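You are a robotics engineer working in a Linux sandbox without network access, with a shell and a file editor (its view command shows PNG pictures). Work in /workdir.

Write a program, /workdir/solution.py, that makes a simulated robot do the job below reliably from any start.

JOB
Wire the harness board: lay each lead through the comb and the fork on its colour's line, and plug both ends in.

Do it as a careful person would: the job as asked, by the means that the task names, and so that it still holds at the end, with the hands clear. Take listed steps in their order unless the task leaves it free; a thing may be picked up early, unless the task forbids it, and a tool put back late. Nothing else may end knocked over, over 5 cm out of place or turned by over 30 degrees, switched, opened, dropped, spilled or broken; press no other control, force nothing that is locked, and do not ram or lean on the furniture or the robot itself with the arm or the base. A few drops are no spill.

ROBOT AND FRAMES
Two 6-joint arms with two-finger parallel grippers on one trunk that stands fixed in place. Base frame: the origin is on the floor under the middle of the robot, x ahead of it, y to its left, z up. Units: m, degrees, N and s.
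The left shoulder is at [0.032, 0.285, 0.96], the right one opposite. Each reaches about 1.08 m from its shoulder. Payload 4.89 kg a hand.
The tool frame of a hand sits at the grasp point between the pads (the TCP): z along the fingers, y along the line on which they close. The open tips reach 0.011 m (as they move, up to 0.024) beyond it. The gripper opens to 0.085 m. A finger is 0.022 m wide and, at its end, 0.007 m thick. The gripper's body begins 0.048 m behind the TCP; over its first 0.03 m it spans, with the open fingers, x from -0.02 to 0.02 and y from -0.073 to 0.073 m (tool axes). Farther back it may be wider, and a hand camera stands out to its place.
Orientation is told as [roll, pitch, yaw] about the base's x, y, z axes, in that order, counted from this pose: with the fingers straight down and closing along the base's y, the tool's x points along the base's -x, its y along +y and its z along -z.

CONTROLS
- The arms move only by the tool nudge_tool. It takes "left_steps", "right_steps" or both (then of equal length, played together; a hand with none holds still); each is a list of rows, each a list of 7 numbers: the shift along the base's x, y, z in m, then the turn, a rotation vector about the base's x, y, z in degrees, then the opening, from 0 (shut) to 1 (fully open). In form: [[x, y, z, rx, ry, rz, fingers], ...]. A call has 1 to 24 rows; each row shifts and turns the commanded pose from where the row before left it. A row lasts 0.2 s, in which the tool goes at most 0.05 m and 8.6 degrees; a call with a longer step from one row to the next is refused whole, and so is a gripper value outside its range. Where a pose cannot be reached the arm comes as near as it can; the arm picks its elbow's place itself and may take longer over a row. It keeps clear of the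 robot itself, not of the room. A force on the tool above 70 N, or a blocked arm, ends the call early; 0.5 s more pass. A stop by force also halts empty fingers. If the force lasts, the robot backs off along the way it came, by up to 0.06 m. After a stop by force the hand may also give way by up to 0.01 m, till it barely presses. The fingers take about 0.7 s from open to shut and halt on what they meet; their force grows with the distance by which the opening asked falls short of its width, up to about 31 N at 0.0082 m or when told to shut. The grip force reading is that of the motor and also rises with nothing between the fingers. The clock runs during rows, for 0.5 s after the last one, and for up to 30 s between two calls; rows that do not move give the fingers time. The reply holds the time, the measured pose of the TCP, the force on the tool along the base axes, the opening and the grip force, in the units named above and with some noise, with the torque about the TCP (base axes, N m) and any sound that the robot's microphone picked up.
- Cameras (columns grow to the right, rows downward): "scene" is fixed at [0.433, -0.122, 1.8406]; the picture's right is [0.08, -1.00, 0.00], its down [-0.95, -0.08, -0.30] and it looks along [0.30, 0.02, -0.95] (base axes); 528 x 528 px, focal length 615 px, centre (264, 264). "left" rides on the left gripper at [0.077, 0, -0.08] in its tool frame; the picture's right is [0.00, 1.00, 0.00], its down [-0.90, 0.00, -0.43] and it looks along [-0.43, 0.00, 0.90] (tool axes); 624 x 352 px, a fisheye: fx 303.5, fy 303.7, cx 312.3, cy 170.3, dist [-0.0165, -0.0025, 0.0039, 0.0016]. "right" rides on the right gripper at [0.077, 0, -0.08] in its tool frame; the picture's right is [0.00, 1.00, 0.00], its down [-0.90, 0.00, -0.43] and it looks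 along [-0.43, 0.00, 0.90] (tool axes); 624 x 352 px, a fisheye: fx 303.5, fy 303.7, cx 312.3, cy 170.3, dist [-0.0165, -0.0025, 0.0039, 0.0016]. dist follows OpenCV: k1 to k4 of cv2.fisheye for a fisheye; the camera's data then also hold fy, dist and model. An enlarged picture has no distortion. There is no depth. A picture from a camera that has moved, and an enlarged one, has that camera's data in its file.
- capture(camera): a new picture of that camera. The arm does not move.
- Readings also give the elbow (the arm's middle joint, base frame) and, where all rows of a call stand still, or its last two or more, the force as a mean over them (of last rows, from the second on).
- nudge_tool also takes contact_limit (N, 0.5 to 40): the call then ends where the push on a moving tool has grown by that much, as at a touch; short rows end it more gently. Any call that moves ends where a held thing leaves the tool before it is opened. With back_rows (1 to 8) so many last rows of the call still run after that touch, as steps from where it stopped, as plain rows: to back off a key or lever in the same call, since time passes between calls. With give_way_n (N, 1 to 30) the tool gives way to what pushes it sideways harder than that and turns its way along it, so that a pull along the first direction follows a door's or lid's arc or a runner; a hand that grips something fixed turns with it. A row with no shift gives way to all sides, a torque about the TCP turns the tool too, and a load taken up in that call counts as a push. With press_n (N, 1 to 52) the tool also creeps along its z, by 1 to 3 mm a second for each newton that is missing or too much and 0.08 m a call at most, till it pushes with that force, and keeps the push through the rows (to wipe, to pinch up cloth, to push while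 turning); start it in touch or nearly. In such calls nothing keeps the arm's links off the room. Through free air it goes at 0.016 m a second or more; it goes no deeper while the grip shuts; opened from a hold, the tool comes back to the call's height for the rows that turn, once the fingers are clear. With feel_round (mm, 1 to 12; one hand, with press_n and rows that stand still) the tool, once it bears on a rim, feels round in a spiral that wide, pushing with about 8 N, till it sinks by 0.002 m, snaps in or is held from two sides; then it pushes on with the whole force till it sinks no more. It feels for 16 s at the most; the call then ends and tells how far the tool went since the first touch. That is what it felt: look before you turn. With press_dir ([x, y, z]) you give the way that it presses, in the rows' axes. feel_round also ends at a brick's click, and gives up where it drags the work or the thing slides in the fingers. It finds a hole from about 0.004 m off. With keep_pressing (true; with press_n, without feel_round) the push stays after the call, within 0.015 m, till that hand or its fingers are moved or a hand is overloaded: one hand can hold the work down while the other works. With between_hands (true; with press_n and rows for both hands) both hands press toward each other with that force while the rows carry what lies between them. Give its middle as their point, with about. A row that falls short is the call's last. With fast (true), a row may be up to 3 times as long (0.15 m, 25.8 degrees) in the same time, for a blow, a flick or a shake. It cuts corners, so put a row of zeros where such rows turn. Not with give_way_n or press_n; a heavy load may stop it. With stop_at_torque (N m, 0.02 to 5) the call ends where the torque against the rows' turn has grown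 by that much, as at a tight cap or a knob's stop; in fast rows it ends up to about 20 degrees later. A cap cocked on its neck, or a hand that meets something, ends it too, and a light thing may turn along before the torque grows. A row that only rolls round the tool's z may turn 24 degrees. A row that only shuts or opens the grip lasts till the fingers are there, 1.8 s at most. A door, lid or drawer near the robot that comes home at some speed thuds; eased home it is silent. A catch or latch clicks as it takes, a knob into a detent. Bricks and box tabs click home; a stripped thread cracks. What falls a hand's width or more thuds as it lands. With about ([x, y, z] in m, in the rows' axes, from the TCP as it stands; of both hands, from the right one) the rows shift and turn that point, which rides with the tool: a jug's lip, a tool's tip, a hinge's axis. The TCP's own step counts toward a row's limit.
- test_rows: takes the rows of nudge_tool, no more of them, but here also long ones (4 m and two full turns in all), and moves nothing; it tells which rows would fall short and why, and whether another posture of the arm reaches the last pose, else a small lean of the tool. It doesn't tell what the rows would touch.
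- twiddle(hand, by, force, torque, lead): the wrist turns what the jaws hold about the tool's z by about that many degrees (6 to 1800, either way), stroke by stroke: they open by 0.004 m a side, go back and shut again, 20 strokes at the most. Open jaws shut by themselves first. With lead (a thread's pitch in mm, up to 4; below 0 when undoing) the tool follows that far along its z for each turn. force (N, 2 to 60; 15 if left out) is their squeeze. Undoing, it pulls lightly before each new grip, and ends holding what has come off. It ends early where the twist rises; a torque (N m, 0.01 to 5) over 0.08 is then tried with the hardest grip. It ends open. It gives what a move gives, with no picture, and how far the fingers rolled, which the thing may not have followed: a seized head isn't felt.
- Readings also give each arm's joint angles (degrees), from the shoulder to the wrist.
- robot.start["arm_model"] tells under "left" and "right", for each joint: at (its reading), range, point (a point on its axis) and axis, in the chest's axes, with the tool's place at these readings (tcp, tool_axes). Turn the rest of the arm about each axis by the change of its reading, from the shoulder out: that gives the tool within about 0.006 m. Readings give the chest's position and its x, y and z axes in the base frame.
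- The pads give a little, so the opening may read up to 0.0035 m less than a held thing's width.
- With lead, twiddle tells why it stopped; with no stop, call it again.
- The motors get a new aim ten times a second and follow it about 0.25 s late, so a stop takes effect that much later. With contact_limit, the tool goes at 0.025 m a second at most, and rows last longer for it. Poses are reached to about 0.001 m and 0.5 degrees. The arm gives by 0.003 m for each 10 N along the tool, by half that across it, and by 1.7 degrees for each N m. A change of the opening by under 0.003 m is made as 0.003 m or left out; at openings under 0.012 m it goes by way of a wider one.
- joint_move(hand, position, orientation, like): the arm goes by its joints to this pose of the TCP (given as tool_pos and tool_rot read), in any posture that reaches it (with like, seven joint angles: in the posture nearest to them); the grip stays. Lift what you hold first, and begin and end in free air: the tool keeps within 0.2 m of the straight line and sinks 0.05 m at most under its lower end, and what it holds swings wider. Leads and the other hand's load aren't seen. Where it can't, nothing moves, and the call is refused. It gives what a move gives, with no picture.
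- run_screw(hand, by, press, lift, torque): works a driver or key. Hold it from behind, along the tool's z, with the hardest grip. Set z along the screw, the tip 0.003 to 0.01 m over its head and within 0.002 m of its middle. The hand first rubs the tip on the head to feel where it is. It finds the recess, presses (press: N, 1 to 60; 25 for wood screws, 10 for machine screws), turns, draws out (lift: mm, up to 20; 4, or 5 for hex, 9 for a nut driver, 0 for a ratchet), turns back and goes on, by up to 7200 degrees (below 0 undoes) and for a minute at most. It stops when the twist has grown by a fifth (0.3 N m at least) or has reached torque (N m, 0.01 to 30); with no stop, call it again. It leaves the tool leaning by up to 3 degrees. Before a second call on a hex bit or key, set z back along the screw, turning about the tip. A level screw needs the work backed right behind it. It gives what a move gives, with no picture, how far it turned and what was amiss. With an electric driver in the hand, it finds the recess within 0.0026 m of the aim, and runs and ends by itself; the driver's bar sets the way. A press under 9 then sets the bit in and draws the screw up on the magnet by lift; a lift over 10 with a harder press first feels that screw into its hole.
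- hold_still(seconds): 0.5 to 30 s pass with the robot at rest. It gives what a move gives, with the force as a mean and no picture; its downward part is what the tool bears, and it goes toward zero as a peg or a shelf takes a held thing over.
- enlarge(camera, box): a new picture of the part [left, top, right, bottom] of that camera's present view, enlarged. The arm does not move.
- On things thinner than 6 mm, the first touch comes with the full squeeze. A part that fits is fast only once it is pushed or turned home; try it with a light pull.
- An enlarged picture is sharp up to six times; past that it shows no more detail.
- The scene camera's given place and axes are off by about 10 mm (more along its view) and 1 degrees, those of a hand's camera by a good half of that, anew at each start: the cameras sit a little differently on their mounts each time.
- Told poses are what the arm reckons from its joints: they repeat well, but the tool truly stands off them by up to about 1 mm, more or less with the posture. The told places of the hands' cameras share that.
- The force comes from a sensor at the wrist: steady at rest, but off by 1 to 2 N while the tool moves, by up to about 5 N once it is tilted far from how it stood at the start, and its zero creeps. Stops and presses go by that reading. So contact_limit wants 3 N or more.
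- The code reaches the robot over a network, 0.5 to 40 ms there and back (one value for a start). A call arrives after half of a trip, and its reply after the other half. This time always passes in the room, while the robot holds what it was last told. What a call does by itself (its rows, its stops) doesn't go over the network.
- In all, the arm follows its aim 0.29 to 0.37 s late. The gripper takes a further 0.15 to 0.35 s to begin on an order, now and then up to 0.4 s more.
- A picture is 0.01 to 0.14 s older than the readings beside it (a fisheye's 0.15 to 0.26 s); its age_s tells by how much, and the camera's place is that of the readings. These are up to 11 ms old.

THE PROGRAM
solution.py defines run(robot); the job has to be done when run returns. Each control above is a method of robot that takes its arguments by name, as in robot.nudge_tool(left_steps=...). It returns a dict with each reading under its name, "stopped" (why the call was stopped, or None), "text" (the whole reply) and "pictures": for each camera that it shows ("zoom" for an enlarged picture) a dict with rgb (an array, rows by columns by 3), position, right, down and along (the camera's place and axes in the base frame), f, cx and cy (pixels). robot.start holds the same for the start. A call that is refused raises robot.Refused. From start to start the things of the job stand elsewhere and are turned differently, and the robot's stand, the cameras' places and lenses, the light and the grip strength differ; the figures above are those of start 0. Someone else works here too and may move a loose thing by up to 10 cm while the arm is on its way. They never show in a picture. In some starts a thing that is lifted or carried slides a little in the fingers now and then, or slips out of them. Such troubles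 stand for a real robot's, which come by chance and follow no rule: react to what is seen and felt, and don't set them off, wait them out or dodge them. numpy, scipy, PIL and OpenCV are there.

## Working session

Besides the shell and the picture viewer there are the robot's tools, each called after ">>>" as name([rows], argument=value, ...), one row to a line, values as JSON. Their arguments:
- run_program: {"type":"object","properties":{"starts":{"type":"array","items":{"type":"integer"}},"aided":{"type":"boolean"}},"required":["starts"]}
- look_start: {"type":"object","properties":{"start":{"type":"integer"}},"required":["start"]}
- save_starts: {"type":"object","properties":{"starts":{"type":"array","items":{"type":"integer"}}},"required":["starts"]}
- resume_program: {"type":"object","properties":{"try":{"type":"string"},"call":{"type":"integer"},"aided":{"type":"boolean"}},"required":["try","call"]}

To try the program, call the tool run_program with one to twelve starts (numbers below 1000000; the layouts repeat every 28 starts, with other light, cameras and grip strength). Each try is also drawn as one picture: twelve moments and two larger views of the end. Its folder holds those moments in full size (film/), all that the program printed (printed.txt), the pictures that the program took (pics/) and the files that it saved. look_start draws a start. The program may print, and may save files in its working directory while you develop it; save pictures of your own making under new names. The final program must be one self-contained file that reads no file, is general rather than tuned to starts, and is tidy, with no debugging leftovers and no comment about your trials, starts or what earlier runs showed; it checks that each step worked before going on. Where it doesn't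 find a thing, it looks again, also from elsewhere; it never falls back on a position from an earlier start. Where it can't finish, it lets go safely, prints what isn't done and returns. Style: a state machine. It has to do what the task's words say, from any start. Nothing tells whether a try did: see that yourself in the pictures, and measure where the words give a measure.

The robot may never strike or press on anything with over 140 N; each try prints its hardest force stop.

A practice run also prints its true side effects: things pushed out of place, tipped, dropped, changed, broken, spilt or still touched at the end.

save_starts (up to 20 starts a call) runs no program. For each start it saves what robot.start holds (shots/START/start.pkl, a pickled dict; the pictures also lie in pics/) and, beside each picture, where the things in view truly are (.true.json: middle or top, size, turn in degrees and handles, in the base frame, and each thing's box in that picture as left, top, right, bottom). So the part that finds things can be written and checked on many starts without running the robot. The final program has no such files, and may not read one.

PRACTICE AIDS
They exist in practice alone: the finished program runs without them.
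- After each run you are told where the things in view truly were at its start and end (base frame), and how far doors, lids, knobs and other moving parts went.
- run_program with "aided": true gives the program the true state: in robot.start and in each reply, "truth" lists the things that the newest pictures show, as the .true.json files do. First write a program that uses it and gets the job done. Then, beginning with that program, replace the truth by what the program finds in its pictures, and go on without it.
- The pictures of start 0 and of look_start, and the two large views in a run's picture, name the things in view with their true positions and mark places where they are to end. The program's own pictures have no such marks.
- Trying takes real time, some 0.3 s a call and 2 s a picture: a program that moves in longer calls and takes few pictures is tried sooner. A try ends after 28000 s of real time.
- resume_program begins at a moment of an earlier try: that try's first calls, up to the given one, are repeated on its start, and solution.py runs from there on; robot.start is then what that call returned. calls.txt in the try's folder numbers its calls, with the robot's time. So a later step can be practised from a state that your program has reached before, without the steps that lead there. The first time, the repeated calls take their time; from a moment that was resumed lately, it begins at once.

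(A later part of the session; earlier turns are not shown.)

```bash
cd /workdir && cat src/e_handling.py
```

```text
# --------------------------------------------------------------------------
# Ways to take a plug, a cord or the chart, and to put them down
# --------------------------------------------------------------------------

GRIP_AXES = np.array([[0.0, -1.0, 0.0], [-1.0, 0.0, 0.0], [0.0, 0.0, -1.0]])
GRASP_GAP = 25 * MM
CORD_GAP = 18 * MM
OPEN_FINGERTIP, WIDE_FINGERTIP = 22.8 * MM, 11 * MM
MAX_LEAN = 56.0
APPROACH = 16 * MM
HOVER = 85 * MM
HANDS_APART = 0.26
NEAREST_X = -140 * MM


def grasps(plug):
    """Tool poses that take a plug by its flanks so that it can be plugged in, if it lies on a wide face."""
    if abs(plug.R[2, 0]) > math.sin(math.radians(16)):
        return []
    flat = flat_plug(plug.p, bearing(plug.R[:, 1]))
    pitch = math.degrees(math.asin(plug.R[2, 1]))
    return [flat @ Pose(R=turn(tilt * EX)) @ Pose(mm(-ahead, aside, depth), GRIP_AXES).inv()
            for tilt in ([0.0] if abs(pitch) < 6 else [pitch, pitch / 2])
            for depth in (17.8, 21.0) for ahead in (4, 6.5, 2) for aside in (0, 1.5, -1.5)]


def pinches(plug):
    """(tool pose, width held) of the ways to pick a plug up however it lies.

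    Lengthwise, the fingertips rest on the nose and the boot and nip the body's ends;
    that needs no room beside the plug and lets the hand lean far.
    """
    across = min((0, 2), key=lambda axis: abs(plug.R[2, axis]))
    ends = np.vstack([NOSE_CORNERS, BOOT_CORNERS]) @ plug.R.T
    ways = []
    for lean, aside, axis, sign in itertools.product(range(-49, 50, 7), mm(0, 4, -4, 7, -7), (1, across), (1, -1)):
        y = sign * plug.R[:, axis]
        z = turn(lean * y) @ unit(y * y[2] - EZ)
        R = np.column_stack([np.cross(y, z), y, z])
        short = (ends @ -z).max() if axis == 1 else 0.0
        cost = abs(lean) + abs(aside) / MM + abs(yaw_and_lean(R)[0]) / 30
        ways.append((cost, Pose(plug.p - (short + OPEN_FINGERTIP) * z + aside * R[:, 0], R), 2 * BODY_HALF[axis]))
    return [way[1:] for way in sorted(ways, key=lambda way: way[0])]


def releases(spot):
    """Poses on the ground from which a plug comes to lie flat on the spot."""
    for roll in (0, 180, 22, -22, 158, -158):
        plug = spot @ Pose(R=turn(roll * EY))
        yield plug.shifted((ground_z(spot.p) - plug(BODY_CORNERS)[:, 2].min()) * EZ)


def backed(tool, distance):
    return tool @ Pose(-distance * EZ)


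def astride(side, hook, height, lean):
    """A tool pose (chart frame) with the open fingers astride one edge of the panel and the outer pad on it.

    The hand is turned inward by the hook angle, which brings that pad behind the panel.
    """
    edge = np.array([height * math.tan(math.radians(CHART_LEAN)), SIDE[side] * CHART_HALF, height])
    R = turn(-SIDE[side] * hook * EZ) @ attitude(0, -lean * EY)
    return Pose(edge - R @ (0.0, SIDE[side] * FULL_GAP / 2, WIDE_FINGERTIP - (12 + hook / 3) * MM), R)


def ajar(tool, side):
    """A pose astride the chart's edge, with the pad a little off it."""
    return tool @ Pose(SIDE[side] * 12 * MM * EY)


def swung(chart, side):
    """Where the chart comes to stand when its corner on this side is drawn up to the board."""
    pivot = chart(-0.41 * SIDE[side] * CHART_HALF * EY)
    for angle in range(30):
        turned = Pose(pivot, turn(SIDE[side] * angle * EZ)) @ chart.shifted(-pivot)
        if turned(SIDE[side] * CHART_HALF * EY)[0] < BOARD_HALF[0] + 19 * MM:
            break
    return turned


class Room:
    """What one hand can do with one plug among the things on the bench."""

    def __init__(self, rig, hand, relief):
        self.rig, self.hand, self.relief = rig, hand, relief

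    def allows(self, tool, gap, spare_reach=5 * MM):
        yaw, lean = yaw_and_lean(tool.R)
        return (abs(yaw) <= MAX_YAW and length(lean) <= MAX_LEAN
                and min(self.rig.slack(self.hand, pose) for pose in (tool, backed(tool, 0.05))) > spare_reach
                and self.rig.forearm_height(self.hand, tool) > PIN_HEIGHT
                and self.relief.clearance(tool(hand_points(gap))) > 0.3 * MM)

    def lookout(self, plug, swing):
        """A pose over the plug from which the camera sees it, from its cord's side unless swung round."""
        yaw = np.clip(bearing(plug.R[:, 1]), -MAX_YAW, MAX_YAW)
        yaw += swing if abs(yaw + swing) <= MAX_YAW else -2 * swing
        for height in HOVER + mm(0, 30, 60, 100, 150):
            tool = self.rig.within_reach(self.hand, Pose(plug.p + height * EZ, attitude(yaw)), plug.p)
            if self.relief.clearance(tool(hand_points(GRASP_GAP))) > 12 * MM:
                return tool
        raise Trouble("there is no room to look at a plug")

    def grasp(self, plug):
        return next((tool for tool in grasps(plug) if self.allows(tool, GRASP_GAP)), None)

    def holds(self, plug):
        return ((tool, width) for tool, width in pinches(plug) if self.allows(tool, width + 6 * MM))

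    def cord_holds(self, cord):
        """Tool poses that take a cord where it lies, from near its first point on."""
        for index in range(16, len(cord) - 16, 4):
            heading = bearing(cord[index + 6] - cord[index - 6])
            for yaw in sorted((heading, heading - math.copysign(180, heading)), key=abs):
                tool = Pose(level(cord[index]) + (ground_z(cord[index]) + FINGERTIP) * EZ, attitude(yaw))
                if self.allows(tool, CORD_GAP):
                    yield tool

    def chart_holds(self, charts, side, hooks, spare_reach=2 * MM):
        """The tool poses astride the chart's edge at each of its places, or None."""
        for hook, lean, height in itertools.product(hooks, (35, 45, 50), mm(50, 65, 80)):
            tools = [chart @ astride(side, hook, height, lean) for chart in charts]
            if all(self.allows(ajar(tool, side).shifted(-8 * MM * EZ), FULL_GAP, spare_reach) for tool in tools):
                return tools
        return None

    def spots(self, plug, partner, cord_length, tethered, change):
        """Places where the plug would lie ready to be grasped, at least a change away, the handiest first.

        The partner is the lead's other plug; unless it is tethered, the cord may drag it.
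        """
        usual = 90 * SIDE[self.hand]
        present = bearing(plug.R[:, 1])
        x, y = np.meshgrid(np.arange(NEAREST_X, 0.26, 6 * MM), np.arange(-0.46, 0.46, 12 * MM))
        points = np.column_stack([x.ravel(), y.ravel(), np.zeros(x.size)])
        points[:, 2] = ground_z(points) + BODY_HALF[2]
        ranked = []
        for heading in (present, usual, 0):
            boots = points + flat_plug(np.zeros(3), heading)(BOOT_END)
            slack = cord_length - np.linalg.norm(boots - partner(BOOT_END), axis=1)
            away = np.linalg.norm(points - plug.p, axis=1) + 0.4 * MM * abs(heading - present)
            cost = (away + 1.5 * np.maximum(0, 12 * MM - slack) + 25 * MM * (points[:, 2] > 0)
                    + 0.3 * MM * abs(heading - usual))
            fair = slack > 50 * MM if tethered else (points[:, 1] - partner.p[1]) * SIDE[self.hand] > HANDS_APART + 0.02
            fair &= away >= change
            ranked += [(price, point, heading) for price, point in zip(cost[fair], points[fair])]
        for _, point, heading in sorted(ranked, key=lambda entry: entry[0]):
            spot = flat_plug(point, heading)
            if self.relief.bare(spot) and self.allows(grasps(spot)[0], GRASP_GAP + 8 * MM, 15 * MM):
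                yield spot

    def way_to(self, spot, tool, plug, width):
        """Poses that carry the plug, held by this tool pose, over to the spot and down; or None."""
        held = tool.inv() @ plug
        points = np.vstack([hand_points(width), held(PLUG_CORNERS)])
        for release in releases(spot):
            down = release @ held.inv()
            if not self.allows(down, width + 8 * MM):
                continue
            for lift in mm(20, 40, 60, 80, 110):
                a, b = (backed(pose, APPROACH).shifted((lift - APPROACH) * EZ) for pose in (tool, down))
                over = [between(a, b, share) for share in np.linspace(0, 1, 4 + int(length(b.p - a.p) / 0.01))]
                if all(self.relief.clearance(pose(points)) > 8 * MM and self.rig.slack(self.hand, pose) > 0
                       for pose in over):
                    return [backed(tool, APPROACH), a, b, backed(down, APPROACH), down]
        return None

    def way_by_cord(self, spot, tool, plug):
        """Poses that draw the plug back by its cord, dangle it over to the spot and lower it; or None."""
        down = tool.shifted(spot.p - plug.p)
        down.p[2] = ground_z(down.p) + FINGERTIP + 8 * MM
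        if length(spot.p - plug.p) < 40 * MM or not self.allows(down, CORD_GAP):
            return None
        back = tool.shifted(25 * MM * (unit(level(tool.p - plug.p)) + EZ))
        return [back] + [self.rig.within_reach(self.hand, pose.shifted(0.1 * EZ)) for pose in (back, down)] + [down]
```

```bash
cd /workdir && sed -n 312,378p src/f_machine.py; cat dev/x11.py; cat dev/x12.py; cat dev/hook.py
```

```text
        return False

    def lay_again(self, why):
        self.note(why)
        if self.setbacks[self.line] % 3 == 0:
            return self.recover
        return self.lay_comb

    def strays(self, lines):
        """Those of the lines whose cord is not seen to lie in both of its slots.

        It takes two views to tell; more are taken while a pin or another cord may be in the way.
        """
        doubtful = [(line, gate) for line in lines for gate in (line.comb, line.fork)]
        middle = np.mean([gate for _, gate in doubtful], axis=0)
        views = []
        for x in middle[0] + mm(45, -45, 0, 90, -90):
            self.move({"left": [self.watching(x)]}, settle=2)
            views.append(self.rig.enlarge("left", middle, 0.2))
            doubtful = [(line, gate) for line, gate in doubtful
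                        if not any(lies_in(view, views[-1], line.channel, gate) for view in views[:-1])]
            if not doubtful:
                break
        return {line for line, _ in doubtful}

    # States

    def find_board(self):
        """Finds the board roughly, with whichever camera shows all of it."""
        self.line = None
        for place, camera in SEARCHES:
            self.park(place)
            picture = self.rig.robot.capture(camera=camera)["pictures"][camera]
            distance = (picture["position"][2] - np.mean(BENCH_HEIGHTS)) / -picture["along"][2]
            for board in board_guesses(picture, distance):
                view = View(picture, board.inv() @ told_camera(picture))
                if acquire(view, distance) > 130:
                    self.rig.board, self.overview = board, view if camera == "scene" else None
                    return self.calibrate
        raise Trouble("the board is not to be seen")

    def calibrate(self):
        """Looks at the board from several sides to learn its exact pose and the cameras' errors."""
        rig, shots = self.rig, []
        targets = {"left": mm(0, 215, 10), "right": mm(0, -225, 10)}
        for yaw, lean, distance in ((90, (0, 0), 0.32), (90, (-28, 0), 0.27), (10, (0, -25), 0.25), (-50, (0, -5), 0.26)):
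            self.move({hand: [rig.within_reach(hand, looking_at(targets[hand], distance, attitude(
                yaw * SIDE[hand], (lean[0] * SIDE[hand], lean[1], 0))), targets[hand])] for hand in HANDS},
                {hand: FULL_GAP for hand in HANDS}, settle=2)
            for hand in HANDS:
                view = rig.enlarge(hand, targets[hand], 0.3)
                if acquire(view, distance) > 60:
                    mount = rig.told(hand) @ CAMERA_MOUNT
                    shots.append((hand, mount, view.camera @ told_camera(view.picture).inv() @ mount))
            if shots:
                rig.board, mount_errors, _ = solve_mounts(rig.board, shots)
                rig.mount_error.update(mount_errors)
        if any(sum(shot[0] == hand for shot in shots) < 2 for hand in HANDS):
            raise Trouble("the hands' cameras do not make out the board")
        if self.overview:
            rig.scene_error = rig.board @ self.overview.camera @ told_camera(self.overview.picture).inv()
        return self.survey

    def survey(self):
        """Maps the bench and chooses the next lead: one that is begun, else the topmost and nearest."""
        self.line, self.loose, self.disturbed = None, {}, False
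        self.park()
ABORT=100; TMAX=5000; VERBOSE=False
_li=lies_in
def lies_in(a,b,channel,gate):
    height, baseline = CORD_RADIUS, a.camera.p[0] - b.camera.p[0]
    for _ in range(2):
        offsets = [_co(view, channel, gate, height) for view in (a, b)]
        if None in offsets or abs(baseline) < 70 * MM: return False
        share = baseline / (baseline - offsets[0] + offsets[1])
        cord = a.camera.p + share * (gate + (offsets[0], 0.0, height) - a.camera.p)
        height = np.clip(cord[2], 0.0, PIN_HEIGHT)
    note('      at y%.0f'%(gate[1]*1e3),(cord-gate)*1e3)
    return abs(cord[0] - gate[0]) < SLOT_PITCH / 2 and abs(cord[2]) < PIN_HEIGHT / 2
_co=cord_offset=cord_offset.__closure__[[c.cell_contents.__name__ if callable(c.cell_contents) else '' for c in cord_offset.__closure__].index('cord_offset')].cell_contents
def slack(s,flip=1,pitch=(10,0,0,0),yaw=45):
    line = s.line; bow=line.bow*flip
    free = line.cord_length - length(line.comb - line.seat("junction")(BOOT_END)) - length(line.fork - line.comb)
    way, side = unit(line.fork - line.comb), np.sign(bow)
    askew = turn(-yaw * side * EZ) @ -EY
    ready = line.seat("holder").shifted(STANDOFF * EY)
    plugs = [plug_at(line.fork + (free - 24 * MM) * way + 60 * MM * EZ, way, pitch[0]),
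             plug_at(line.fork + 0.8 * free * turn(bow * EZ) @ -EY + 50 * MM * EZ, askew,pitch[1]),
             plug_at(ready(BOOT_END) + mm(15 * side, -8, 28), askew,pitch[2]), plug_at(ready(BOOT_END)+22*MM*EZ,-EY,pitch[3])]
    s.move({"right": [s.holding("right", plug) for plug in plugs] + [ready @ s.held["right"].inv()]}, step=20 * MM, settle=2)
    r=s.strays([line]); note('### flip',flip,'pitch',pitch,'yaw',yaw,'STRAY' if r else 'ok')
    v=s.rig.enlarge('left',line.fork-0.05*EY,0.25); note('view',v.n)
def MAIN(w):
    w.find_board=None; del w.find_board
    for k,kw in enumerate(VARIANTS):
        try:
            if k or RELAY: w.lay_comb(); w.lay_fork()
            slack(w,**kw)
        except Trouble as t: note('trouble',t)
RELAY=False
VARIANTS=[dict(pitch=(25,25,25,15)),dict(flip=-1),dict(flip=-1,pitch=(25,25,25,15)),dict(),dict(pitch=(25,25,25,15)),dict(yaw=70),dict(yaw=70,pitch=(25,25,25,15)),dict(pitch=(35,35,35,25))]
RESUME=('028_start41',238)
ABORT=100; TMAX=5000; VERBOSE=False
_li=lies_in
def lies_in(a,b,channel,gate):
    height, baseline = CORD_RADIUS, a.camera.p[0] - b.camera.p[0]
    for _ in range(2):
        offsets = [_co(view, channel, gate, height) for view in (a, b)]
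        if None in offsets or abs(baseline) < 70 * MM: return False
        share = baseline / (baseline - offsets[0] + offsets[1])
        cord = a.camera.p + share * (gate + (offsets[0], 0.0, height) - a.camera.p)
        height = np.clip(cord[2], 0.0, PIN_HEIGHT)
    note('      at y%.0f'%(gate[1]*1e3),(cord-gate)*1e3)
    return abs(cord[0] - gate[0]) < SLOT_PITCH / 2 and abs(cord[2]) < PIN_HEIGHT / 2
_co=cord_offset=cord_offset.__closure__[[c.cell_contents.__name__ if callable(c.cell_contents) else '' for c in cord_offset.__closure__].index('cord_offset')].cell_contents

def height(s,gate):
    vs=[]
    for x in gate[0]+mm(45,-45):
        s.move({"left": [s.watching(x,0.06)]}, settle=2); vs.append(s.rig.enlarge("left", gate+0.02*EZ, 0.12))
    a,b=vs; h,baseline=0.02,a.camera.p[0]-b.camera.p[0]
    for _ in range(3):
        offsets=[_co(v,s.line.channel,gate,h) for v in vs]
        if None in offsets: return None
        share = baseline / (baseline - offsets[0] + offsets[1])
        cord = a.camera.p + share * (gate + (offsets[0], 0.0, h) - a.camera.p); h=np.clip(cord[2],0,0.09)
    return [int(round(v*1e3)) for v in (cord-gate)[[0,2]]]
def slack(s,flip=1,pitch=(10,0,0,0),yaw=45,z=(60,50,28,22)):
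    line = s.line; bow=line.bow*flip
    free = line.cord_length - length(line.comb - line.seat("junction")(BOOT_END)) - length(line.fork - line.comb)
    way, side = unit(line.fork - line.comb), np.sign(bow)
    askew = turn(-yaw * side * EZ) @ -EY
    ready = line.seat("holder").shifted(STANDOFF * EY)
    plugs = [plug_at(line.fork + (free - 24 * MM) * way + z[0] * MM * EZ, way, pitch[0]),
             plug_at(line.fork + 0.8 * free * turn(bow * EZ) @ -EY + z[1] * MM * EZ, askew,pitch[1]),
             plug_at(ready(BOOT_END) + mm(15 * side, -8, z[2]), askew,pitch[2]), plug_at(ready(BOOT_END)+z[3]*MM*EZ,-EY,pitch[3]),ready]
    tools=[s.holding("right", plug) for plug in plugs]; tools=[tools[0],between(tools[0],tools[1],.5),tools[1],between(tools[1],tools[2],.5)]+tools[2:]
    out=[]
    for t in tools:
        s.move({"right":[t]},step=20*MM,settle=1); out.append(height(s,line.fork))
    note('### flip',flip,'pitch',pitch,'yaw',yaw,'z',z,out)
    v=s.rig.enlarge('left',line.fork-0.05*EY,0.25); note('view',v.n)
def MAIN(w):
    w.find_board=None; del w.find_board
    for k,kw in enumerate(VARIANTS):
        try:
            if k or RELAY: w.lay_comb(); w.lay_fork()
            slack(w,**kw)
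        except Trouble as t: note('trouble',t)
RELAY=False

VARIANTS=[dict(),dict(pitch=(35,35,35,25)),dict(pitch=(30,40,40,30),z=(50,42,15,12)),dict(pitch=(25,25,25,15)),dict(pitch=(30,40,40,30),z=(50,42,15,12)),dict(pitch=(30,40,40,30),z=(50,42,15,12),yaw=25)]
RESUME=('028_start41',238)


import pickle as _pk, time as _time, traceback as _tb, glob as _glob, os as _os
np.set_printoptions(precision=1,suppress=True,linewidth=200)
def six(P): return P.six()*[1e3,1e3,1e3,1,1,1]
_out=open('out.txt','w'); _print=print
def note(*a): _print(*a,file=_out,flush=True)
def print(*a): _print(*a); note('!!',*a)
class Rec:
    def __init__(s, robot, n=0):
        s._r=robot; s.start=robot.start; s.Refused=robot.Refused; s.n=n; s.clock=0; _os.makedirs('log',exist_ok=True)
    def __getattr__(s, name):
        f=getattr(s._r,name)
        def g(**kw):
            r=f(**kw); s.n+=1; s.clock=r.get('clock',s.clock)
            if name=='nudge_tool' and (r['stopped'] or r.get('heard')): note('     n%d'%s.n,(r['stopped'] or '')[:90],'|',r.get('heard'))
            return r
        return g
STATES=['find_board','calibrate','survey','look','relocate','grasp','carry','plug_junction','lay_comb','lay_fork','lay_slack','plug_holder','inspect','recover','unplug','unsnag','tug','draw_out','restore_chart']
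def vdump(v): return (v.picture,v.camera.six(),v.fingers)
def vload(t): return View(t[0],Pose.of(t[1]),t[2])
_enl=Rig.zoom
def _enlarge(s,name,point,width):
    v=_enl(s,name,point,width); v.n=s.robot.n
    _pk.dump((name,vdump(v),{h:s.tool(h).six() for h in HANDS}),open('log/v%03d.pkl'%v.n,'wb')); return v
Rig.zoom=_enlarge
_Bench=Bench.__init__
def _bench(s,views,seated):
    _Bench(s,views,seated); s.src=([_os.path.abspath('log/v%03d.pkl'%v.n) for v in views],{l.name:sorted(e) for l,e in seated.items()})
    note('   bench',{l.name:([np.r_[p.p[:2]*1e3,bearing(p.R[:,1])].round().astype(int).tolist() for p in s.plugs[l]],round(float(s.burden(l)),1)) for l in LINES if s.plugs[l]},'chart',s.chart and six(s.chart)[[0,1,5]],[l.name for l in LINES if s.snag(l)])
Bench.__init__=_bench
def _enc(x):
    if isinstance(x,Pose): return ('P',x.six())
    if isinstance(x,Line): return ('L',x.name)
    if isinstance(x,Bench): return ('B',x.src)
    if isinstance(x,View): return ('V',vdump(x))
    if isinstance(x,collections.Counter): return ('C',[(_enc(k),v) for k,v in x.items()])
    if isinstance(x,dict): return ('D',[(_enc(k),_enc(v)) for k,v in x.items()])
    if isinstance(x,set): return ('S',[_enc(k) for k in x])
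    if isinstance(x,list): return ('A',[_enc(k) for k in x])
    if isinstance(x,tuple): return ('T',[_enc(k) for k in x])
    return ('R',x)
def _dec(t):
    k,x=t; L={l.name:l for l in LINES}
    if k=='P': return Pose.of(x)
    if k=='L': return L[x]
    if k=='V': return vload(x)
    if k=='B':
        b=Bench.__new__(Bench); _Bench(b,[vload(_pk.load(open(f,'rb'))[1]) for f in x[0]],{L[n]:set(e) for n,e in x[1].items()}); b.src=x; return b
    if k=='C': return collections.Counter({_dec(a):b for a,b in x})
    if k=='D': return {_dec(a):_dec(b) for a,b in x}
    if k=='S': return {_dec(a) for a in x}
    if k=='A': return [_dec(a) for a in x]
    if k=='T': return tuple(_dec(a) for a in x)
    return x
RIGKEYS=('board','scene_error','mount_error','aim','opening','lens_on_tool')
def _wrap_state(name):
    f=getattr(Wiring,name)
    def g(s,*a):
        n=s.rig.robot.n; note('== n%d t%.0f %s %s'%(n,s.rig.robot.clock,name,s.line.name if s.line else ''))
        _pk.dump((name,_enc({k:v for k,v in s.__dict__.items() if k!='rig'}),_enc({k:getattr(s.rig,k) for k in RIGKEYS}),s.start_file),open('log/s%03d.pkl'%n,'wb'))
        if sum(s.setbacks.values())>=ABORT or s.rig.robot.clock>TMAX or STOP(name,s): note('ABORT'); raise Abort()
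        return f(s,*a)
    setattr(Wiring,name,g)
def _spy(owner,name,fmt):
    f=owner[name] if isinstance(owner,dict) else getattr(owner,name)
    def g(*a,**k):
        r=f(*a,**k); note('    ',name,fmt(r,*a)); return r
    if isinstance(owner,dict): owner[name]=g
    else: setattr(owner,name,g)
_spy(globals(),'best_plug_fit',lambda r,v,c,st,sg,tool=None:'n%d %s share %.2f'%(v.n,six(r[0]) if tool is None else six(Pose((0,0,0),GRIP_AXES).inv()@tool.inv()@r[0]),r[1]))
_spy(globals(),'cord_offset',lambda r,v,c,g,h:'n%d ch%d y%.0f %s'%(v.n,c,g[1]*1e3,None if r is None else round(r*1e3,1)))
_spy(globals(),'solve_mounts',lambda r,b,s:'%d shots %s worst %.1f'%(len(s),six(r[0]),r[2]))
_mv=Rig.move
def _move(s,paths,gaps=None,**k):
    r=_mv(s,paths,gaps,**k)
    if VERBOSE: note('       mv n%d'%s.robot.n,*['%s %s err %s F %s gap %.1f'%(h[0],s.tool(h).p*1e3,(s.tool(h).p-paths[h][-1].p)*1e3,s.force(h),s.gap(h)*1e3) for h in paths])
    return r
Rig.move=_move
class Abort(BaseException): pass
ABORT=3; TMAX=700; STOP=lambda name,w: False
VERBOSE=True; RESUME=None; MAIN=None
def run(robot):
    for name in STATES:
        if hasattr(Wiring,name): _wrap_state(name)
    try:
        if RESUME:
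            name,st,rg,sf=_pk.load(open('/workdir/runs/%s/log/s%03d.pkl'%RESUME[:2],'rb')); name=RESUME[2] if len(RESUME)>2 else name
            robot=Rec(robot,RESUME[1]); first=_pk.load(open(sf,'rb')); robot.start={**first,**{k:v for k,v in robot.start.items() if k!='pictures'}}
            w=Wiring(robot); w.__dict__.update(_dec(st)); w.rig.__dict__.update(_dec(rg)); w.start_file=sf
            w.find_board,real=(lambda: (w.__dict__.pop('find_board'),getattr(w,name))[1]),None
        else:
            robot=Rec(robot); w=Wiring(robot); w.start_file=_os.path.abspath('log/start.pkl'); _pk.dump(robot.start,open(w.start_file,'wb'))
        MAIN(w) if MAIN else w.run()
        note('end n%d t%.0f cpu %.0f'%(robot.n,robot.clock,_time.process_time()))
    except Abort: pass
    except Exception:
        note(_tb.format_exc()); raise

def snap(rig,tag,cams=('left','right')):
    for c in cams:
        pic=rig.robot.capture(camera=c)['pictures'][c]
        cv2.imwrite('snap_%03d_%s_%s.png'%(rig.robot.n,tag,c),pic['rgb'][...,::-1])
```

```bash
cd /workdir && cat src/a_geometry.py src/c_rig.py src/d_bench.py
```

```text
"""Wires the harness board with two arms.

The board is found with the scene camera and then serves as the target on which
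all three cameras are calibrated.  Each lead is taken by both plugs, plugged into
the junction, laid through the comb and its fork, and plugged into its holder.

Board frame: origin in the middle of the board's top face, y along the board
toward the junction, x across it toward the red line, z up.
Plug frame: origin in the middle of the body, y toward the nose, z through the
wide faces.  Lengths are in metres and angles in degrees.
"""
import collections
import functools
import itertools
import math

import cv2
import numpy as np
from scipy import ndimage, sparse
from scipy.optimize import least_squares
from scipy.sparse.csgraph import dijkstra
from scipy.spatial import ConvexHull, KDTree
from scipy.spatial.transform import Rotation

MM = 0.001
EX, EY, EZ = np.eye(3)


# --------------------------------------------------------------------------
# Geometry
# --------------------------------------------------------------------------

def turn(vector):
    """Rotation matrix of a rotation vector in degrees."""
    return Rotation.from_rotvec(vector, degrees=True).as_matrix()


def turn_vector(matrix):
    return Rotation.from_matrix(matrix).as_rotvec(degrees=True)


def unit(vector):
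    return vector / np.maximum(np.linalg.norm(vector, axis=-1, keepdims=True), 1e-12)


def length(vector):
    return float(np.linalg.norm(vector))


def level(vector):
    return vector * (1.0, 1.0, 0.0)


def bearing(vector):
    return math.degrees(math.atan2(vector[1], vector[0]))


def mm(*values):
    return np.array(values, float) * MM


class Pose:
    """A rigid transform: place p and axes R (as columns)."""

    def __init__(self, p=(0.0, 0.0, 0.0), R=np.eye(3)):
        self.p, self.R = np.array(p, float), np.array(R, float)

    @staticmethod
    def of(six):
        return Pose(six[:3], turn(six[3:]))

    def six(self):
        return np.r_[self.p, turn_vector(self.R)]

    def __matmul__(self, other):
        return Pose(self(other.p), self.R @ other.R)

    def __call__(self, points):
        return np.asarray(points) @ self.R.T + self.p

    def inv(self):
        return Pose(-self.p @ self.R, self.R.T)

    def shifted(self, shift):
        return Pose(self.p + shift, self.R)


def flat_plug(middle, heading):
    """Pose of a plug that lies flat with its nose toward this bearing."""
    return Pose(middle, turn((heading - 90) * EZ))


def spread(metres, degrees):
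    """Standard deviations of a small rigid motion."""
    return np.r_[np.broadcast_to(metres, 3), np.broadcast_to(degrees, 3)].astype(float)


def robust_fit(residuals, start, sigma, scale):
    """Gauss-Newton with Cauchy weights and a zero-mean Gaussian prior."""
    x = np.array(start, float)
    steps = np.diag(sigma * 1e-3)
    for _ in range(5):
        r = residuals(x)
        J = np.column_stack([(residuals(x + step) - r) / 1e-3 for step in steps])
        weight = 1.0 / (scale ** 2 + r ** 2)
        x -= sigma * np.linalg.solve(J.T @ (J * weight[:, None]) + np.eye(len(x)),
                                     J.T @ (weight * r) + x / sigma)
    return x


def box_corners(low, high):
    return np.array(list(itertools.product(*zip(low, high))))


# --------------------------------------------------------------------------
# Dimensions of the board, a lead, a finger and the wiring chart
# --------------------------------------------------------------------------

BENCH_HEIGHTS = (0.55, 0.95)
BENCH_AREA = (mm(-220, -620), mm(400, 620))
BOARD_HALF = mm(95, 309.3)
TABLE_Z = -12 * MM
JUNCTION_BOX = (mm(-79, 254, 0), mm(79, 296, 38))
PORT_Z = 20 * MM
COMB_Y = 74.7 * MM
SLOT_PITCH = 18 * MM
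PIN_HEIGHT = 42 * MM
PIN_RADIUS = 2.5 * MM
BODY_HALF = mm(9, 13, 7)
BODY_CHAMFER = 1.2 * MM
BOOT_END = mm(0, -23, 0)
CORD_RADIUS = 2 * MM
FULL_GAP = 85 * MM
FINGERTIP = 24 * MM
FINGER_WIDTH = 22 * MM
CHART_HALF, CHART_LEAN = 210 * MM, 26.0


class Line:
    """One colour's way over the board: port, comb slot, fork, holder.

    Beyond the fork, its spare cord has room at an angle to one side: the bow, counted toward x.
    """

    def __init__(self, name, channel, xs, ys, cord_length, bow):
        port_x, slot_x, fork_x, holder_x = mm(*xs)
        fork_y, bend_y, holder_y = mm(*ys)
        self.name, self.channel, self.cord_length, self.bow = name, channel, cord_length, bow
        self.comb = np.array([slot_x, COMB_Y, 0.0])
        self.fork = np.array([fork_x, fork_y, 0.0])
        self.mouth = {"junction": Pose([port_x, JUNCTION_BOX[0][1], PORT_Z]),
                      "holder": Pose([holder_x, holder_y, PORT_Z], turn(180 * EZ))}
        self.label = np.array([port_x, 273.4 * MM, JUNCTION_BOX[1][2]])
        self.holder_box = (np.array([holder_x, holder_y, 0.0]) + mm(-16, -32, 0),
                           np.array([holder_x, holder_y, 0.0]) + mm(16, 0, 36))
        self.holder = np.mean(self.holder_box, axis=0)
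        self.printed = np.array([(x, y, 0.0) for x, y in (
            (port_x, JUNCTION_BOX[0][1]), (port_x, 189.4 * MM), (slot_x, COMB_Y + 35 * MM),
            (slot_x, COMB_Y - 30 * MM), (fork_x, fork_y + 30 * MM), (fork_x, fork_y - 30 * MM),
            (holder_x, bend_y), (holder_x, holder_y))])

    def seat(self, end):
        """Pose of a plug that is home at this end."""
        return self.mouth[end] @ Pose(-BODY_HALF[1] * EY)


LINES = [Line("red", 0, (60, 27, 62, 68), (-45.0, -140, -189.9), 0.443, 25),
         Line("blue", 1, (20, 9, 20, 23), (-109.6, -215, -264.3), 0.518, -10),
         Line("yellow", 2, (-20, -9, -20, -23), (-109.6, -215, -264.3), 0.518, 10),
         Line("green", 3, (-60, -27, -62, -68), (-45.0, -140, -189.9), 0.443, -25)]
WHITE, DARK = 4, 5
PINS = np.unique(np.round([slot + side * SLOT_PITCH / 2 * EX for line in LINES
                           for slot in (line.comb, line.fork) for side in (-1, 1)], 6), axis=0)
BLOCKS = [JUNCTION_BOX] + [line.holder_box for line in LINES]


def along_polyline(corners, spacing, margin=0.0):
    """Evenly spaced points on a polyline, away from its corners, and their tangents."""
    points, tangents = [], []
    for a, b in zip(corners[:-1], corners[1:]):
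        span = length(b - a)
        for s in np.linspace(margin, span - margin, max(2, round(span / spacing))):
            points.append(a + unit(b - a) * s)
            tangents.append(unit(b - a))
    return np.array(points), np.array(tangents)


def rectangle(middle, u, v):
    return np.array([middle + a * u + b * v for a, b in ((-1, -1), (1, -1), (1, 1), (-1, 1), (-1, -1))])


class Marks:
    """Sample points of one printed stripe or edge of the board."""

    def __init__(self, corners, spacing, margin, channel, width, facing=EZ):
        self.points, self.tangents = along_polyline(corners, spacing, margin)
        self.channel, self.width, self.facing = channel, width, facing


def board_marks():
    marks = [Marks(rectangle(np.zeros(3), 89 * MM * EX, 303.25 * MM * EY), 12 * MM, 8 * MM, DARK, 0.5 * MM)]
    for line in LINES:
        marks.append(Marks(line.printed, 7 * MM, 7 * MM, line.channel, 2.4 * MM))
        marks.append(Marks(rectangle(line.label, 15.15 * MM * EX, 15.15 * MM * EY),
                           5 * MM, 5 * MM, line.channel, None))
        for mouth in line.mouth.values():
            marks.append(Marks(rectangle(mouth.p, 7 * MM * EX, 5 * MM * EZ), 2 * MM, 1.5 * MM,
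                               WHITE, 0.8 * MM, -mouth.R[:, 1]))
    return marks


MARKS = board_marks()
BODY_CORNERS = np.array([sign * (BODY_HALF - BODY_CHAMFER * (1 - axis))
                         for sign in box_corners([-1] * 3, [1] * 3) for axis in np.eye(3)])


# --------------------------------------------------------------------------
# The robot, addressed in the board frame
# --------------------------------------------------------------------------

HANDS = ("left", "right")
SIDE = {"left": 1, "right": -1}
OTHER = {"left": "right", "right": "left"}
FINGERS_DOWN = np.diag([-1.0, 1.0, -1.0])
CAMERA_MOUNT = Pose((0.077, 0.0, -0.08))
CAMERA_LOOK = unit(np.array([-0.43, 0.0, 0.90]))
FINGER_SECTIONS = np.array([(0, 11, 7), (4.5, 7.5, 13.5), (10, 11, 7), (16, 7.5, 13.5), (23, 11, 7), (32, 15, 14),
                            (38, 15, 30), (50, 15, 39), (62, 18, 48), (78, 20, 58)]) * MM
CAMERA_SECTIONS = np.array([(96, 60, 78), (107, 60, 92), (135, 72, 105)]) * MM
FOREARM_RADIUS = 66 * MM
MAX_YAW = 135.0
ROW_SHIFT, ROW_TURN, ROWS_PER_CALL = 0.046, 8.0, 24


class Trouble(Exception):
    """A step did not work out."""


def attitude(yaw, lean=(0.0, 0.0, 0.0)):
    """Tool axes: fingers down, turned by yaw, then leaned by a level rotation vector."""
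    return turn(lean) @ turn(yaw * EZ) @ FINGERS_DOWN


def yaw_and_lean(R):
    axis = np.cross(-EZ, R[:, 2])
    lean = unit(axis) * math.degrees(math.atan2(length(axis), -R[2, 2]))
    return bearing((turn(-lean) @ R @ FINGERS_DOWN)[:, 0]), lean


def between(a, b, share):
    """A tool pose part way from a to b; the wrist never turns through its back."""
    (yaw_a, lean_a), (yaw_b, lean_b) = yaw_and_lean(a.R), yaw_and_lean(b.R)
    return Pose(a.p + share * (b.p - a.p),
                attitude(yaw_a + share * (yaw_b - yaw_a), lean_a + share * (lean_b - lean_a)))


def looking_at(point, distance, R):
    """The tool pose with these axes whose camera has the point in its middle."""
    return Pose(point - R @ (CAMERA_MOUNT.p + distance * CAMERA_LOOK), R)


def outline(rise, xs, ys):
    """Points round a section of the hand, at a height over the fingertips (tool frame)."""
    middle = np.array([np.mean(xs), np.mean(ys), FINGERTIP - MM - rise])
    spacing = min(6 * MM, 2.5 * MM + rise / 12)
    return along_polyline(rectangle(middle, np.ptp(xs) / 2 * EX, np.ptp(ys) / 2 * EY), spacing)[0]


def finger_points(gap):
    """Points on each of the two fingers at this opening."""
    return [np.vstack([outline(rise, (-half, half), (side * gap / 2, side * (gap / 2 + thickness)))
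                       for rise, half, thickness in FINGER_SECTIONS]) for side in (-1, 1)]


@functools.lru_cache(maxsize=32)
def hand_points(gap):
    camera = [outline(rise, (near, far), mm(-17, 17)) for rise, near, far in along_polyline(CAMERA_SECTIONS, 6 * MM)[0]]
    return np.vstack(finger_points(gap) + camera)


class Arm:
    """Link lengths of one arm, taken from the robot's model of it."""

    def __init__(self, model, chest):
        points, axes = np.array(model["point"]), np.array(model["axis"])
        tool_z = np.array(model["tool_axes"])[2]
        wrist = points[6] + tool_z * ((points[5] - points[6]) @ tool_z)
        self.shoulder = chest + points[0]
        self.tool = length(np.array(model["tcp"]) - wrist)
        self.offset = (wrist - points[0]) @ axes[1]
        self.wrist_link = abs((wrist - points[5]) @ axes[5])
        self.span = sum(length(np.cross(points[i] - points[j], axes[1])) for i, j in ((3, 1), (4, 3)))

    def forearm_end(self, tool):
        """Where the forearm ends when the tool has this pose (base frame)."""
        wrist = tool.p - self.tool * tool.R[:, 2] - self.shoulder
        heading = math.radians(bearing(wrist)) - math.asin(np.clip(self.offset / length(wrist[:2]), -1, 1))
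        across = np.array([-math.sin(heading), math.cos(heading), 0.0])
        return self.shoulder + wrist - self.offset * across - self.wrist_link * unit(np.cross(tool.R[:, 2], across))


class Rig:
    """Moves the hands and takes calibrated views."""

    def __init__(self, robot):
        self.robot, self.reading = robot, robot.start
        self.board = Pose()
        self.scene_error = Pose()
        self.mount_error = {hand: Pose() for hand in HANDS}
        self.aim = {hand: self.told(hand) for hand in HANDS}
        self.opening = {hand: 1.0 for hand in HANDS}
        chest = np.array(robot.start["chest position"])
        self.arms = {hand: Arm(robot.start["arm_model"][hand], chest) for hand in HANDS}
        self.lens = dict(robot.start["pictures"])
        self.lens_on_tool = {hand: self.told(hand).inv() @ told_camera(self.lens[hand]) for hand in HANDS}

    def told(self, hand):
        R = Rotation.from_euler("xyz", self.reading[hand + "_tool_rot"], degrees=True).as_matrix()
        return Pose(self.reading[hand + "_tool_pos"], R @ FINGERS_DOWN)

    def tool(self, hand):
        return self.board.inv() @ self.told(hand)

    def gap(self, hand):
        return self.reading[hand + "_finger_gap"]

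    def force(self, hand):
        return np.array(self.reading[hand + "_wrist_force"]) @ self.board.R

    def slack(self, hand, tool):
        """How much farther the arm could stretch than this pose needs."""
        arm = self.arms[hand]
        return arm.span - length(arm.forearm_end(self.board @ tool) - arm.shoulder)

    def forearm_height(self, hand, tool):
        return self.arms[hand].forearm_end(self.board @ tool)[2] - FOREARM_RADIUS - self.board.p[2]

    def within_reach(self, hand, tool, pivot=None):
        """The pose, leaned about the pivot as little as the arm's length needs."""
        pivot = tool.p if pivot is None else pivot
        outward = unit(level(pivot - self.board.inv()(self.arms[hand].shoulder)))
        for angle in range(0, 56, 2):
            leaned = Pose(pivot, turn(angle * np.cross(outward, EZ))) @ tool.shifted(-pivot)
            if self.slack(hand, leaned) > 12 * MM:
                return leaned
        raise Trouble(f"a place is out of the {hand} hand's reach")

    def move(self, paths, gaps=None, step=ROW_SHIFT, settle=0, loaded=False, **options):
        """Takes each hand through its list of poses, in step with the other.

        Rows count from where the hand was found after the last move; if that one ended
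        loaded, with the arm sprung, they count from where it was told to be.
        Gives the reason why the robot stopped early, or None.
        """
        for hand, gap in (gaps or {}).items():
            self.opening[hand] = min(1.0, gap / FULL_GAP)
        poses = {hand: [self.aim[hand]] for hand in paths}
        for targets in zip(*paths.values()):
            legs = {hand: (poses[hand][-1], self.board @ target) for hand, target in zip(paths, targets)}
            count = max(self._row_count(a, b, step) for a, b in legs.values())
            for hand, (a, b) in legs.items():
                poses[hand] += [between(a, b, (i + 1) / count) for i in range(count)]
        for hand in paths:
            poses[hand] += [poses[hand][-1]] * settle
        for first in range(0, len(next(iter(poses.values()))) - 1, ROWS_PER_CALL):
            stopped = self._play({hand: poses[hand][first:first + ROWS_PER_CALL + 1] for hand in paths}, loaded, options)
            if stopped:
                return stopped
        return None

    @staticmethod
    def _row_count(a, b, step):
        (yaw_a, lean_a), (yaw_b, lean_b) = yaw_and_lean(a.R), yaw_and_lean(b.R)
        swing = math.hypot(yaw_b - yaw_a, length(lean_b - lean_a)) + 0.3 * length(lean_b - lean_a)
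        return max(1, math.ceil(length(b.p - a.p) / step), math.ceil(swing / ROW_TURN))

    def _play(self, poses, loaded, options):
        rows = {hand + "_steps": [[*map(float, b.p - a.p), *map(float, turn_vector(b.R @ a.R.T)), self.opening[hand]]
                                  for a, b in zip(path[:-1], path[1:])] for hand, path in poses.items()}
        self.reading = self.robot.nudge_tool(**rows, **options)
        self.aim = {hand: self.told(hand) for hand in HANDS}
        if self.reading["stopped"]:
            return self.reading["stopped"]
        for hand, path in poses.items():
            if loaded:
                self.aim[hand] = path[-1]
            elif length(self.aim[hand].p - path[-1].p) > 15 * MM:
                return f"the {hand} hand fell short"
        return None

    def go(self, hand, *poses, gap=None, **options):
        return self.move({hand: list(poses)}, None if gap is None else {hand: gap}, **options)

    def grip(self, hands, gap):
        self.move({hand: [self.tool(hand)] for hand in hands}, {hand: gap for hand in hands})

    def _camera(self, name, told):
        if name == "scene":
            return self.board.inv() @ self.scene_error @ told
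        mount = self.told(name) @ CAMERA_MOUNT
        return self.board.inv() @ mount @ self.mount_error[name] @ mount.inv() @ told

    def enlarge(self, name, point, width):
        """A view that shows about this width around the point."""
        lens = self.lens[name]
        told = told_camera(lens) if name == "scene" else self.told(name) @ self.lens_on_tool[name]
        local = self._camera(name, told).inv()(point)
        rows, columns = lens["rgb"].shape[:2]
        half = min(lens["f"] * width / length(local) / 2, rows / 2 if name == "scene" else 0.4 * rows)
        middle = np.clip(project(lens, local), half, np.array([columns, rows]) - half)
        return self.zoom(name, middle, half)

    def zoom(self, name, middle, half):
        """A view of a square of the camera's pixels."""
        box = [int(round(value)) for value in (*(middle - half), *(middle + half))]
        picture = self.robot.enlarge(camera=name, box=box)["pictures"]["zoom"]
        fingers = None if name == "scene" else [self.tool(name)(finger) for finger in finger_points(self.gap(name))]
        return View(picture, self._camera(name, told_camera(picture)), fingers)


# --------------------------------------------------------------------------
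# What lies on the bench, and where a hand has room
# --------------------------------------------------------------------------

PLUG_CORNERS = np.vstack([BODY_CORNERS, NOSE_CORNERS, BOOT_CORNERS])
PLUG_FOOTPRINT = np.array(list(itertools.product(mm(*range(-11, 12, 2)), mm(*range(-24, 25, 2)), [0.0])))
CORD_RUN = np.outer(mm(*range(-60, -24, 4)), EY)


def clears_board(points):
    return points[:, 2].min() > 0 and not any(np.all((points > low) & (points < high), axis=1).any() for low, high in BLOCKS)


def find_chart(plan):
    """The cells of the plan that the chart covers (a large white area behind the board), and the chart's pose.

    Chart frame: origin in the middle of its foot, x toward its back, z up.
    """
    beside = plan.seen & np.any(np.abs(plan.points[..., :2]) > BOARD_HALF + 8 * MM, axis=-1)
    grey = plan.rgb.min(axis=-1)
    on_board = plan.seen & (ground_z(plan.points) == 0)
    near = beside & np.all(np.abs(plan.points[..., :2]) < BOARD_HALF + 70 * MM, axis=-1)
    white = beside & (plan.points[..., 0] > 0) & (grey > (np.median(grey[on_board]) + np.median(grey[near])) / 2)
    labels, _ = ndimage.label(morph(morph(white, cv2.MORPH_CLOSE, 4), cv2.MORPH_OPEN, 4))
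    areas = np.bincount(labels.ravel(), minlength=2)[1:]
    covered = np.zeros(grey.shape, np.uint8)
    if areas.max() < 4000:
        return covered > 0, None
    hull = cv2.convexHull(np.argwhere(labels == areas.argmax() + 1)[:, ::-1].astype(np.int32))
    cv2.fillConvexPoly(covered, hull, 1)
    corners = [plan.points[row, column] for column, row in cv2.approxPolyDP(hull, 6, True)[:, 0]]
    middle = np.mean(corners, axis=0)
    sides = [sorted(side, key=lambda end: end[1]) for side in zip(corners, corners[1:] + corners[:1])]
    right, left = max((side for side in sides if np.cross(side[1] - side[0], middle - side[0])[2] < 0),
                      key=lambda side: side[1][1] - side[0][1] - abs(side[1][0] - side[0][0]))
    return covered > 0, Pose(level(right + left) / 2 + TABLE_Z * EZ, turn((bearing(left - right) - 90) * EZ))


class Bench:
    """The loose plugs and cords, and the height of everything, from a set of views."""

    def __init__(self, views, seated):
        self.plan = plan = Plan(views, *BENCH_AREA, BODY_HALF[2])
        self.covered, self.chart = find_chart(plan)
        plan.masks &= ~self.covered
        plan.seen &= ~self.covered
        self.begun = [line for line in LINES if seated[line]]
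        self.seated = [line.seat(end) for line in LINES for end in seated[line]]
        self.cords = {}
        self.plugs = {line: self._loose_plugs(line, seated[line]) for line in LINES}

    def _loose_plugs(self, line, seated):
        """The plugs of this lead that are in no socket, from left to right; none unless all are seen."""
        found = [(score, plug) for score, plug in self.plan.plugs(line.channel)
                 if all(length(level(plug.p - seat.p)) > 15 * MM for seat in self.seated)][:4]
        found += [(math.inf, line.seat(end)) for end in seated]
        pairs = [(a, b) for a, b in itertools.combinations(found, 2)
                 if length(a[1](BOOT_END) - b[1](BOOT_END)) < line.cord_length + 25 * MM]
        if seated:
            pairs = [(a, b) for a, b in pairs if a[0] < math.inf == b[0]][:1] if len(seated) == 1 else []
        best, plugs = -math.inf, []
        for (score_a, a), (score_b, b) in pairs[:3]:
            cord = self.plan.trace(line.channel, a(1.15 * BOOT_END), b(1.15 * BOOT_END))
            merit = score_a + score_b + 8 * self.plan.at(self.plan.masks[line.channel], cord[None]).mean()
            if merit > best:
                best, plugs, self.cords[line] = merit, [a] if seated else [a, b], cord
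        return sorted(plugs, key=lambda plug: -plug.p[1])

    def burden(self, line):
        """How much of the other loose leads lies on this one's cord, or on the board where it is to go."""
        cord, burden = self.cords.get(line), 0.0
        for other, its_cord in self.cords.items():
            if other is line or cord is None:
                continue
            burden += 0.6 * np.any(np.all(np.abs(its_cord[:, :2]) < BOARD_HALF - 12 * MM, axis=1))
            covered = self.plan.at(self.plan.masks[other.channel], cord[None])[0] > 0.5
            runs, count = ndimage.label(ndimage.binary_dilation(covered, iterations=5))
            for run in range(1, count + 1):
                middle = cord[runs == run].mean(axis=0)
                if min(length(level(plug.p - middle)) for plug in self.plugs[other]) < 28 * MM:
                    burden += 0.3
                elif np.linalg.norm(level(its_cord - middle), axis=1).min() < 8 * MM:
                    burden += 1.0
        return burden

    def snag(self, line):
        """The side on which this lead comes out from behind the chart, if its cord is caught in the chart's foot."""
        if self.chart is None or line not in self.cords:
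            return None
        cord = self.cords[line]
        depth, place, _ = self.chart.inv()(cord).T
        unseen = self.plan.at(self.plan.masks[line.channel], cord[None])[0] < 0.5
        caught = place[unseen & (depth > -6 * MM) & (np.abs(place) < CHART_HALF)]
        return None if len(caught) < 5 else "left" if caught.mean() > 0 else "right"

    def relief(self, line, others, with_chart=True):
        """The heights round a plug of this lead; others are that lead's further plugs."""
        plugs = [plug for other in LINES if other is not line for plug in self.plugs[other]]
        return Relief(self, line, others + self.seated + plugs, self.covered & with_chart)


class Relief:
    """A height map of the bench, a little widened, for one plug to be handled in."""

    def __init__(self, bench, line, plugs, chart_cells):
        self.plan = plan = bench.plan
        self.ground = ground_z(plan.points).astype(np.float32)
        height = self.ground.copy()
        for other in LINES:
            if other is line:
                continue
            if other in bench.begun:
                cord, top = morph(plan.masks[other.channel], cv2.MORPH_DILATE, 3), PORT_Z + CORD_RADIUS
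            else:
                printed = np.zeros(height.shape, np.uint8)
                cv2.polylines(printed, [np.round(plan.cells(other.printed)).astype(np.int32)], False, 1, 11)
                cord, top = plan.masks[other.channel] & (printed == 0), self.ground + 2 * CORD_RADIUS
            height = np.where(cord, np.maximum(height, top), height).astype(np.float32)
        solids = [box_corners(*block) for block in BLOCKS]
        solids += [pin + box_corners(mm(-2.5, -2.5, 0), (PIN_RADIUS, PIN_RADIUS, PIN_HEIGHT)) for pin in PINS]
        solids += [plug(part) for plug in plugs for part in (BODY_CORNERS * 1.15, NOSE_CORNERS, BOOT_CORNERS, CORD_STUB)]
        for corners in sorted(solids, key=lambda corners: corners[:, 2].max()):
            cv2.fillConvexPoly(height, cv2.convexHull(np.round(plan.cells(corners)).astype(np.int32)),
                               float(corners[:, 2].max()))
        depth = cv2.distanceTransform(chart_cells.astype(np.uint8), cv2.DIST_L2, 3) * plan.cell
        self.height = cv2.dilate(np.maximum(height, TABLE_Z + 4 * depth), disc(1))

    def _under(self, image, points):
        column, row = np.round(self.plan.cells(points)).astype(int).T
        return image[np.clip(row, 0, image.shape[0] - 1), np.clip(column, 0, image.shape[1] - 1)]

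    def clearance(self, points):
        """How far the lowest of these points is above what lies under it."""
        return float((points[:, 2] - self._under(self.height, points)).min())

    def bare(self, plug):
        """Whether the plug would rest on plain ground that has been seen, with no step up behind it for its cord."""
        points = plug(PLUG_FOOTPRINT)
        return bool(np.all(ground_z(plug(CORD_RUN)) <= ground_z(plug.p))
                    and np.all(self._under(self.height, points) < ground_z(plug.p) + 0.1 * MM)
                    and np.all(self._under(self.ground, points) > ground_z(plug.p) - 0.1 * MM)
                    and np.all(self._under(self.plan.seen, points)))
```

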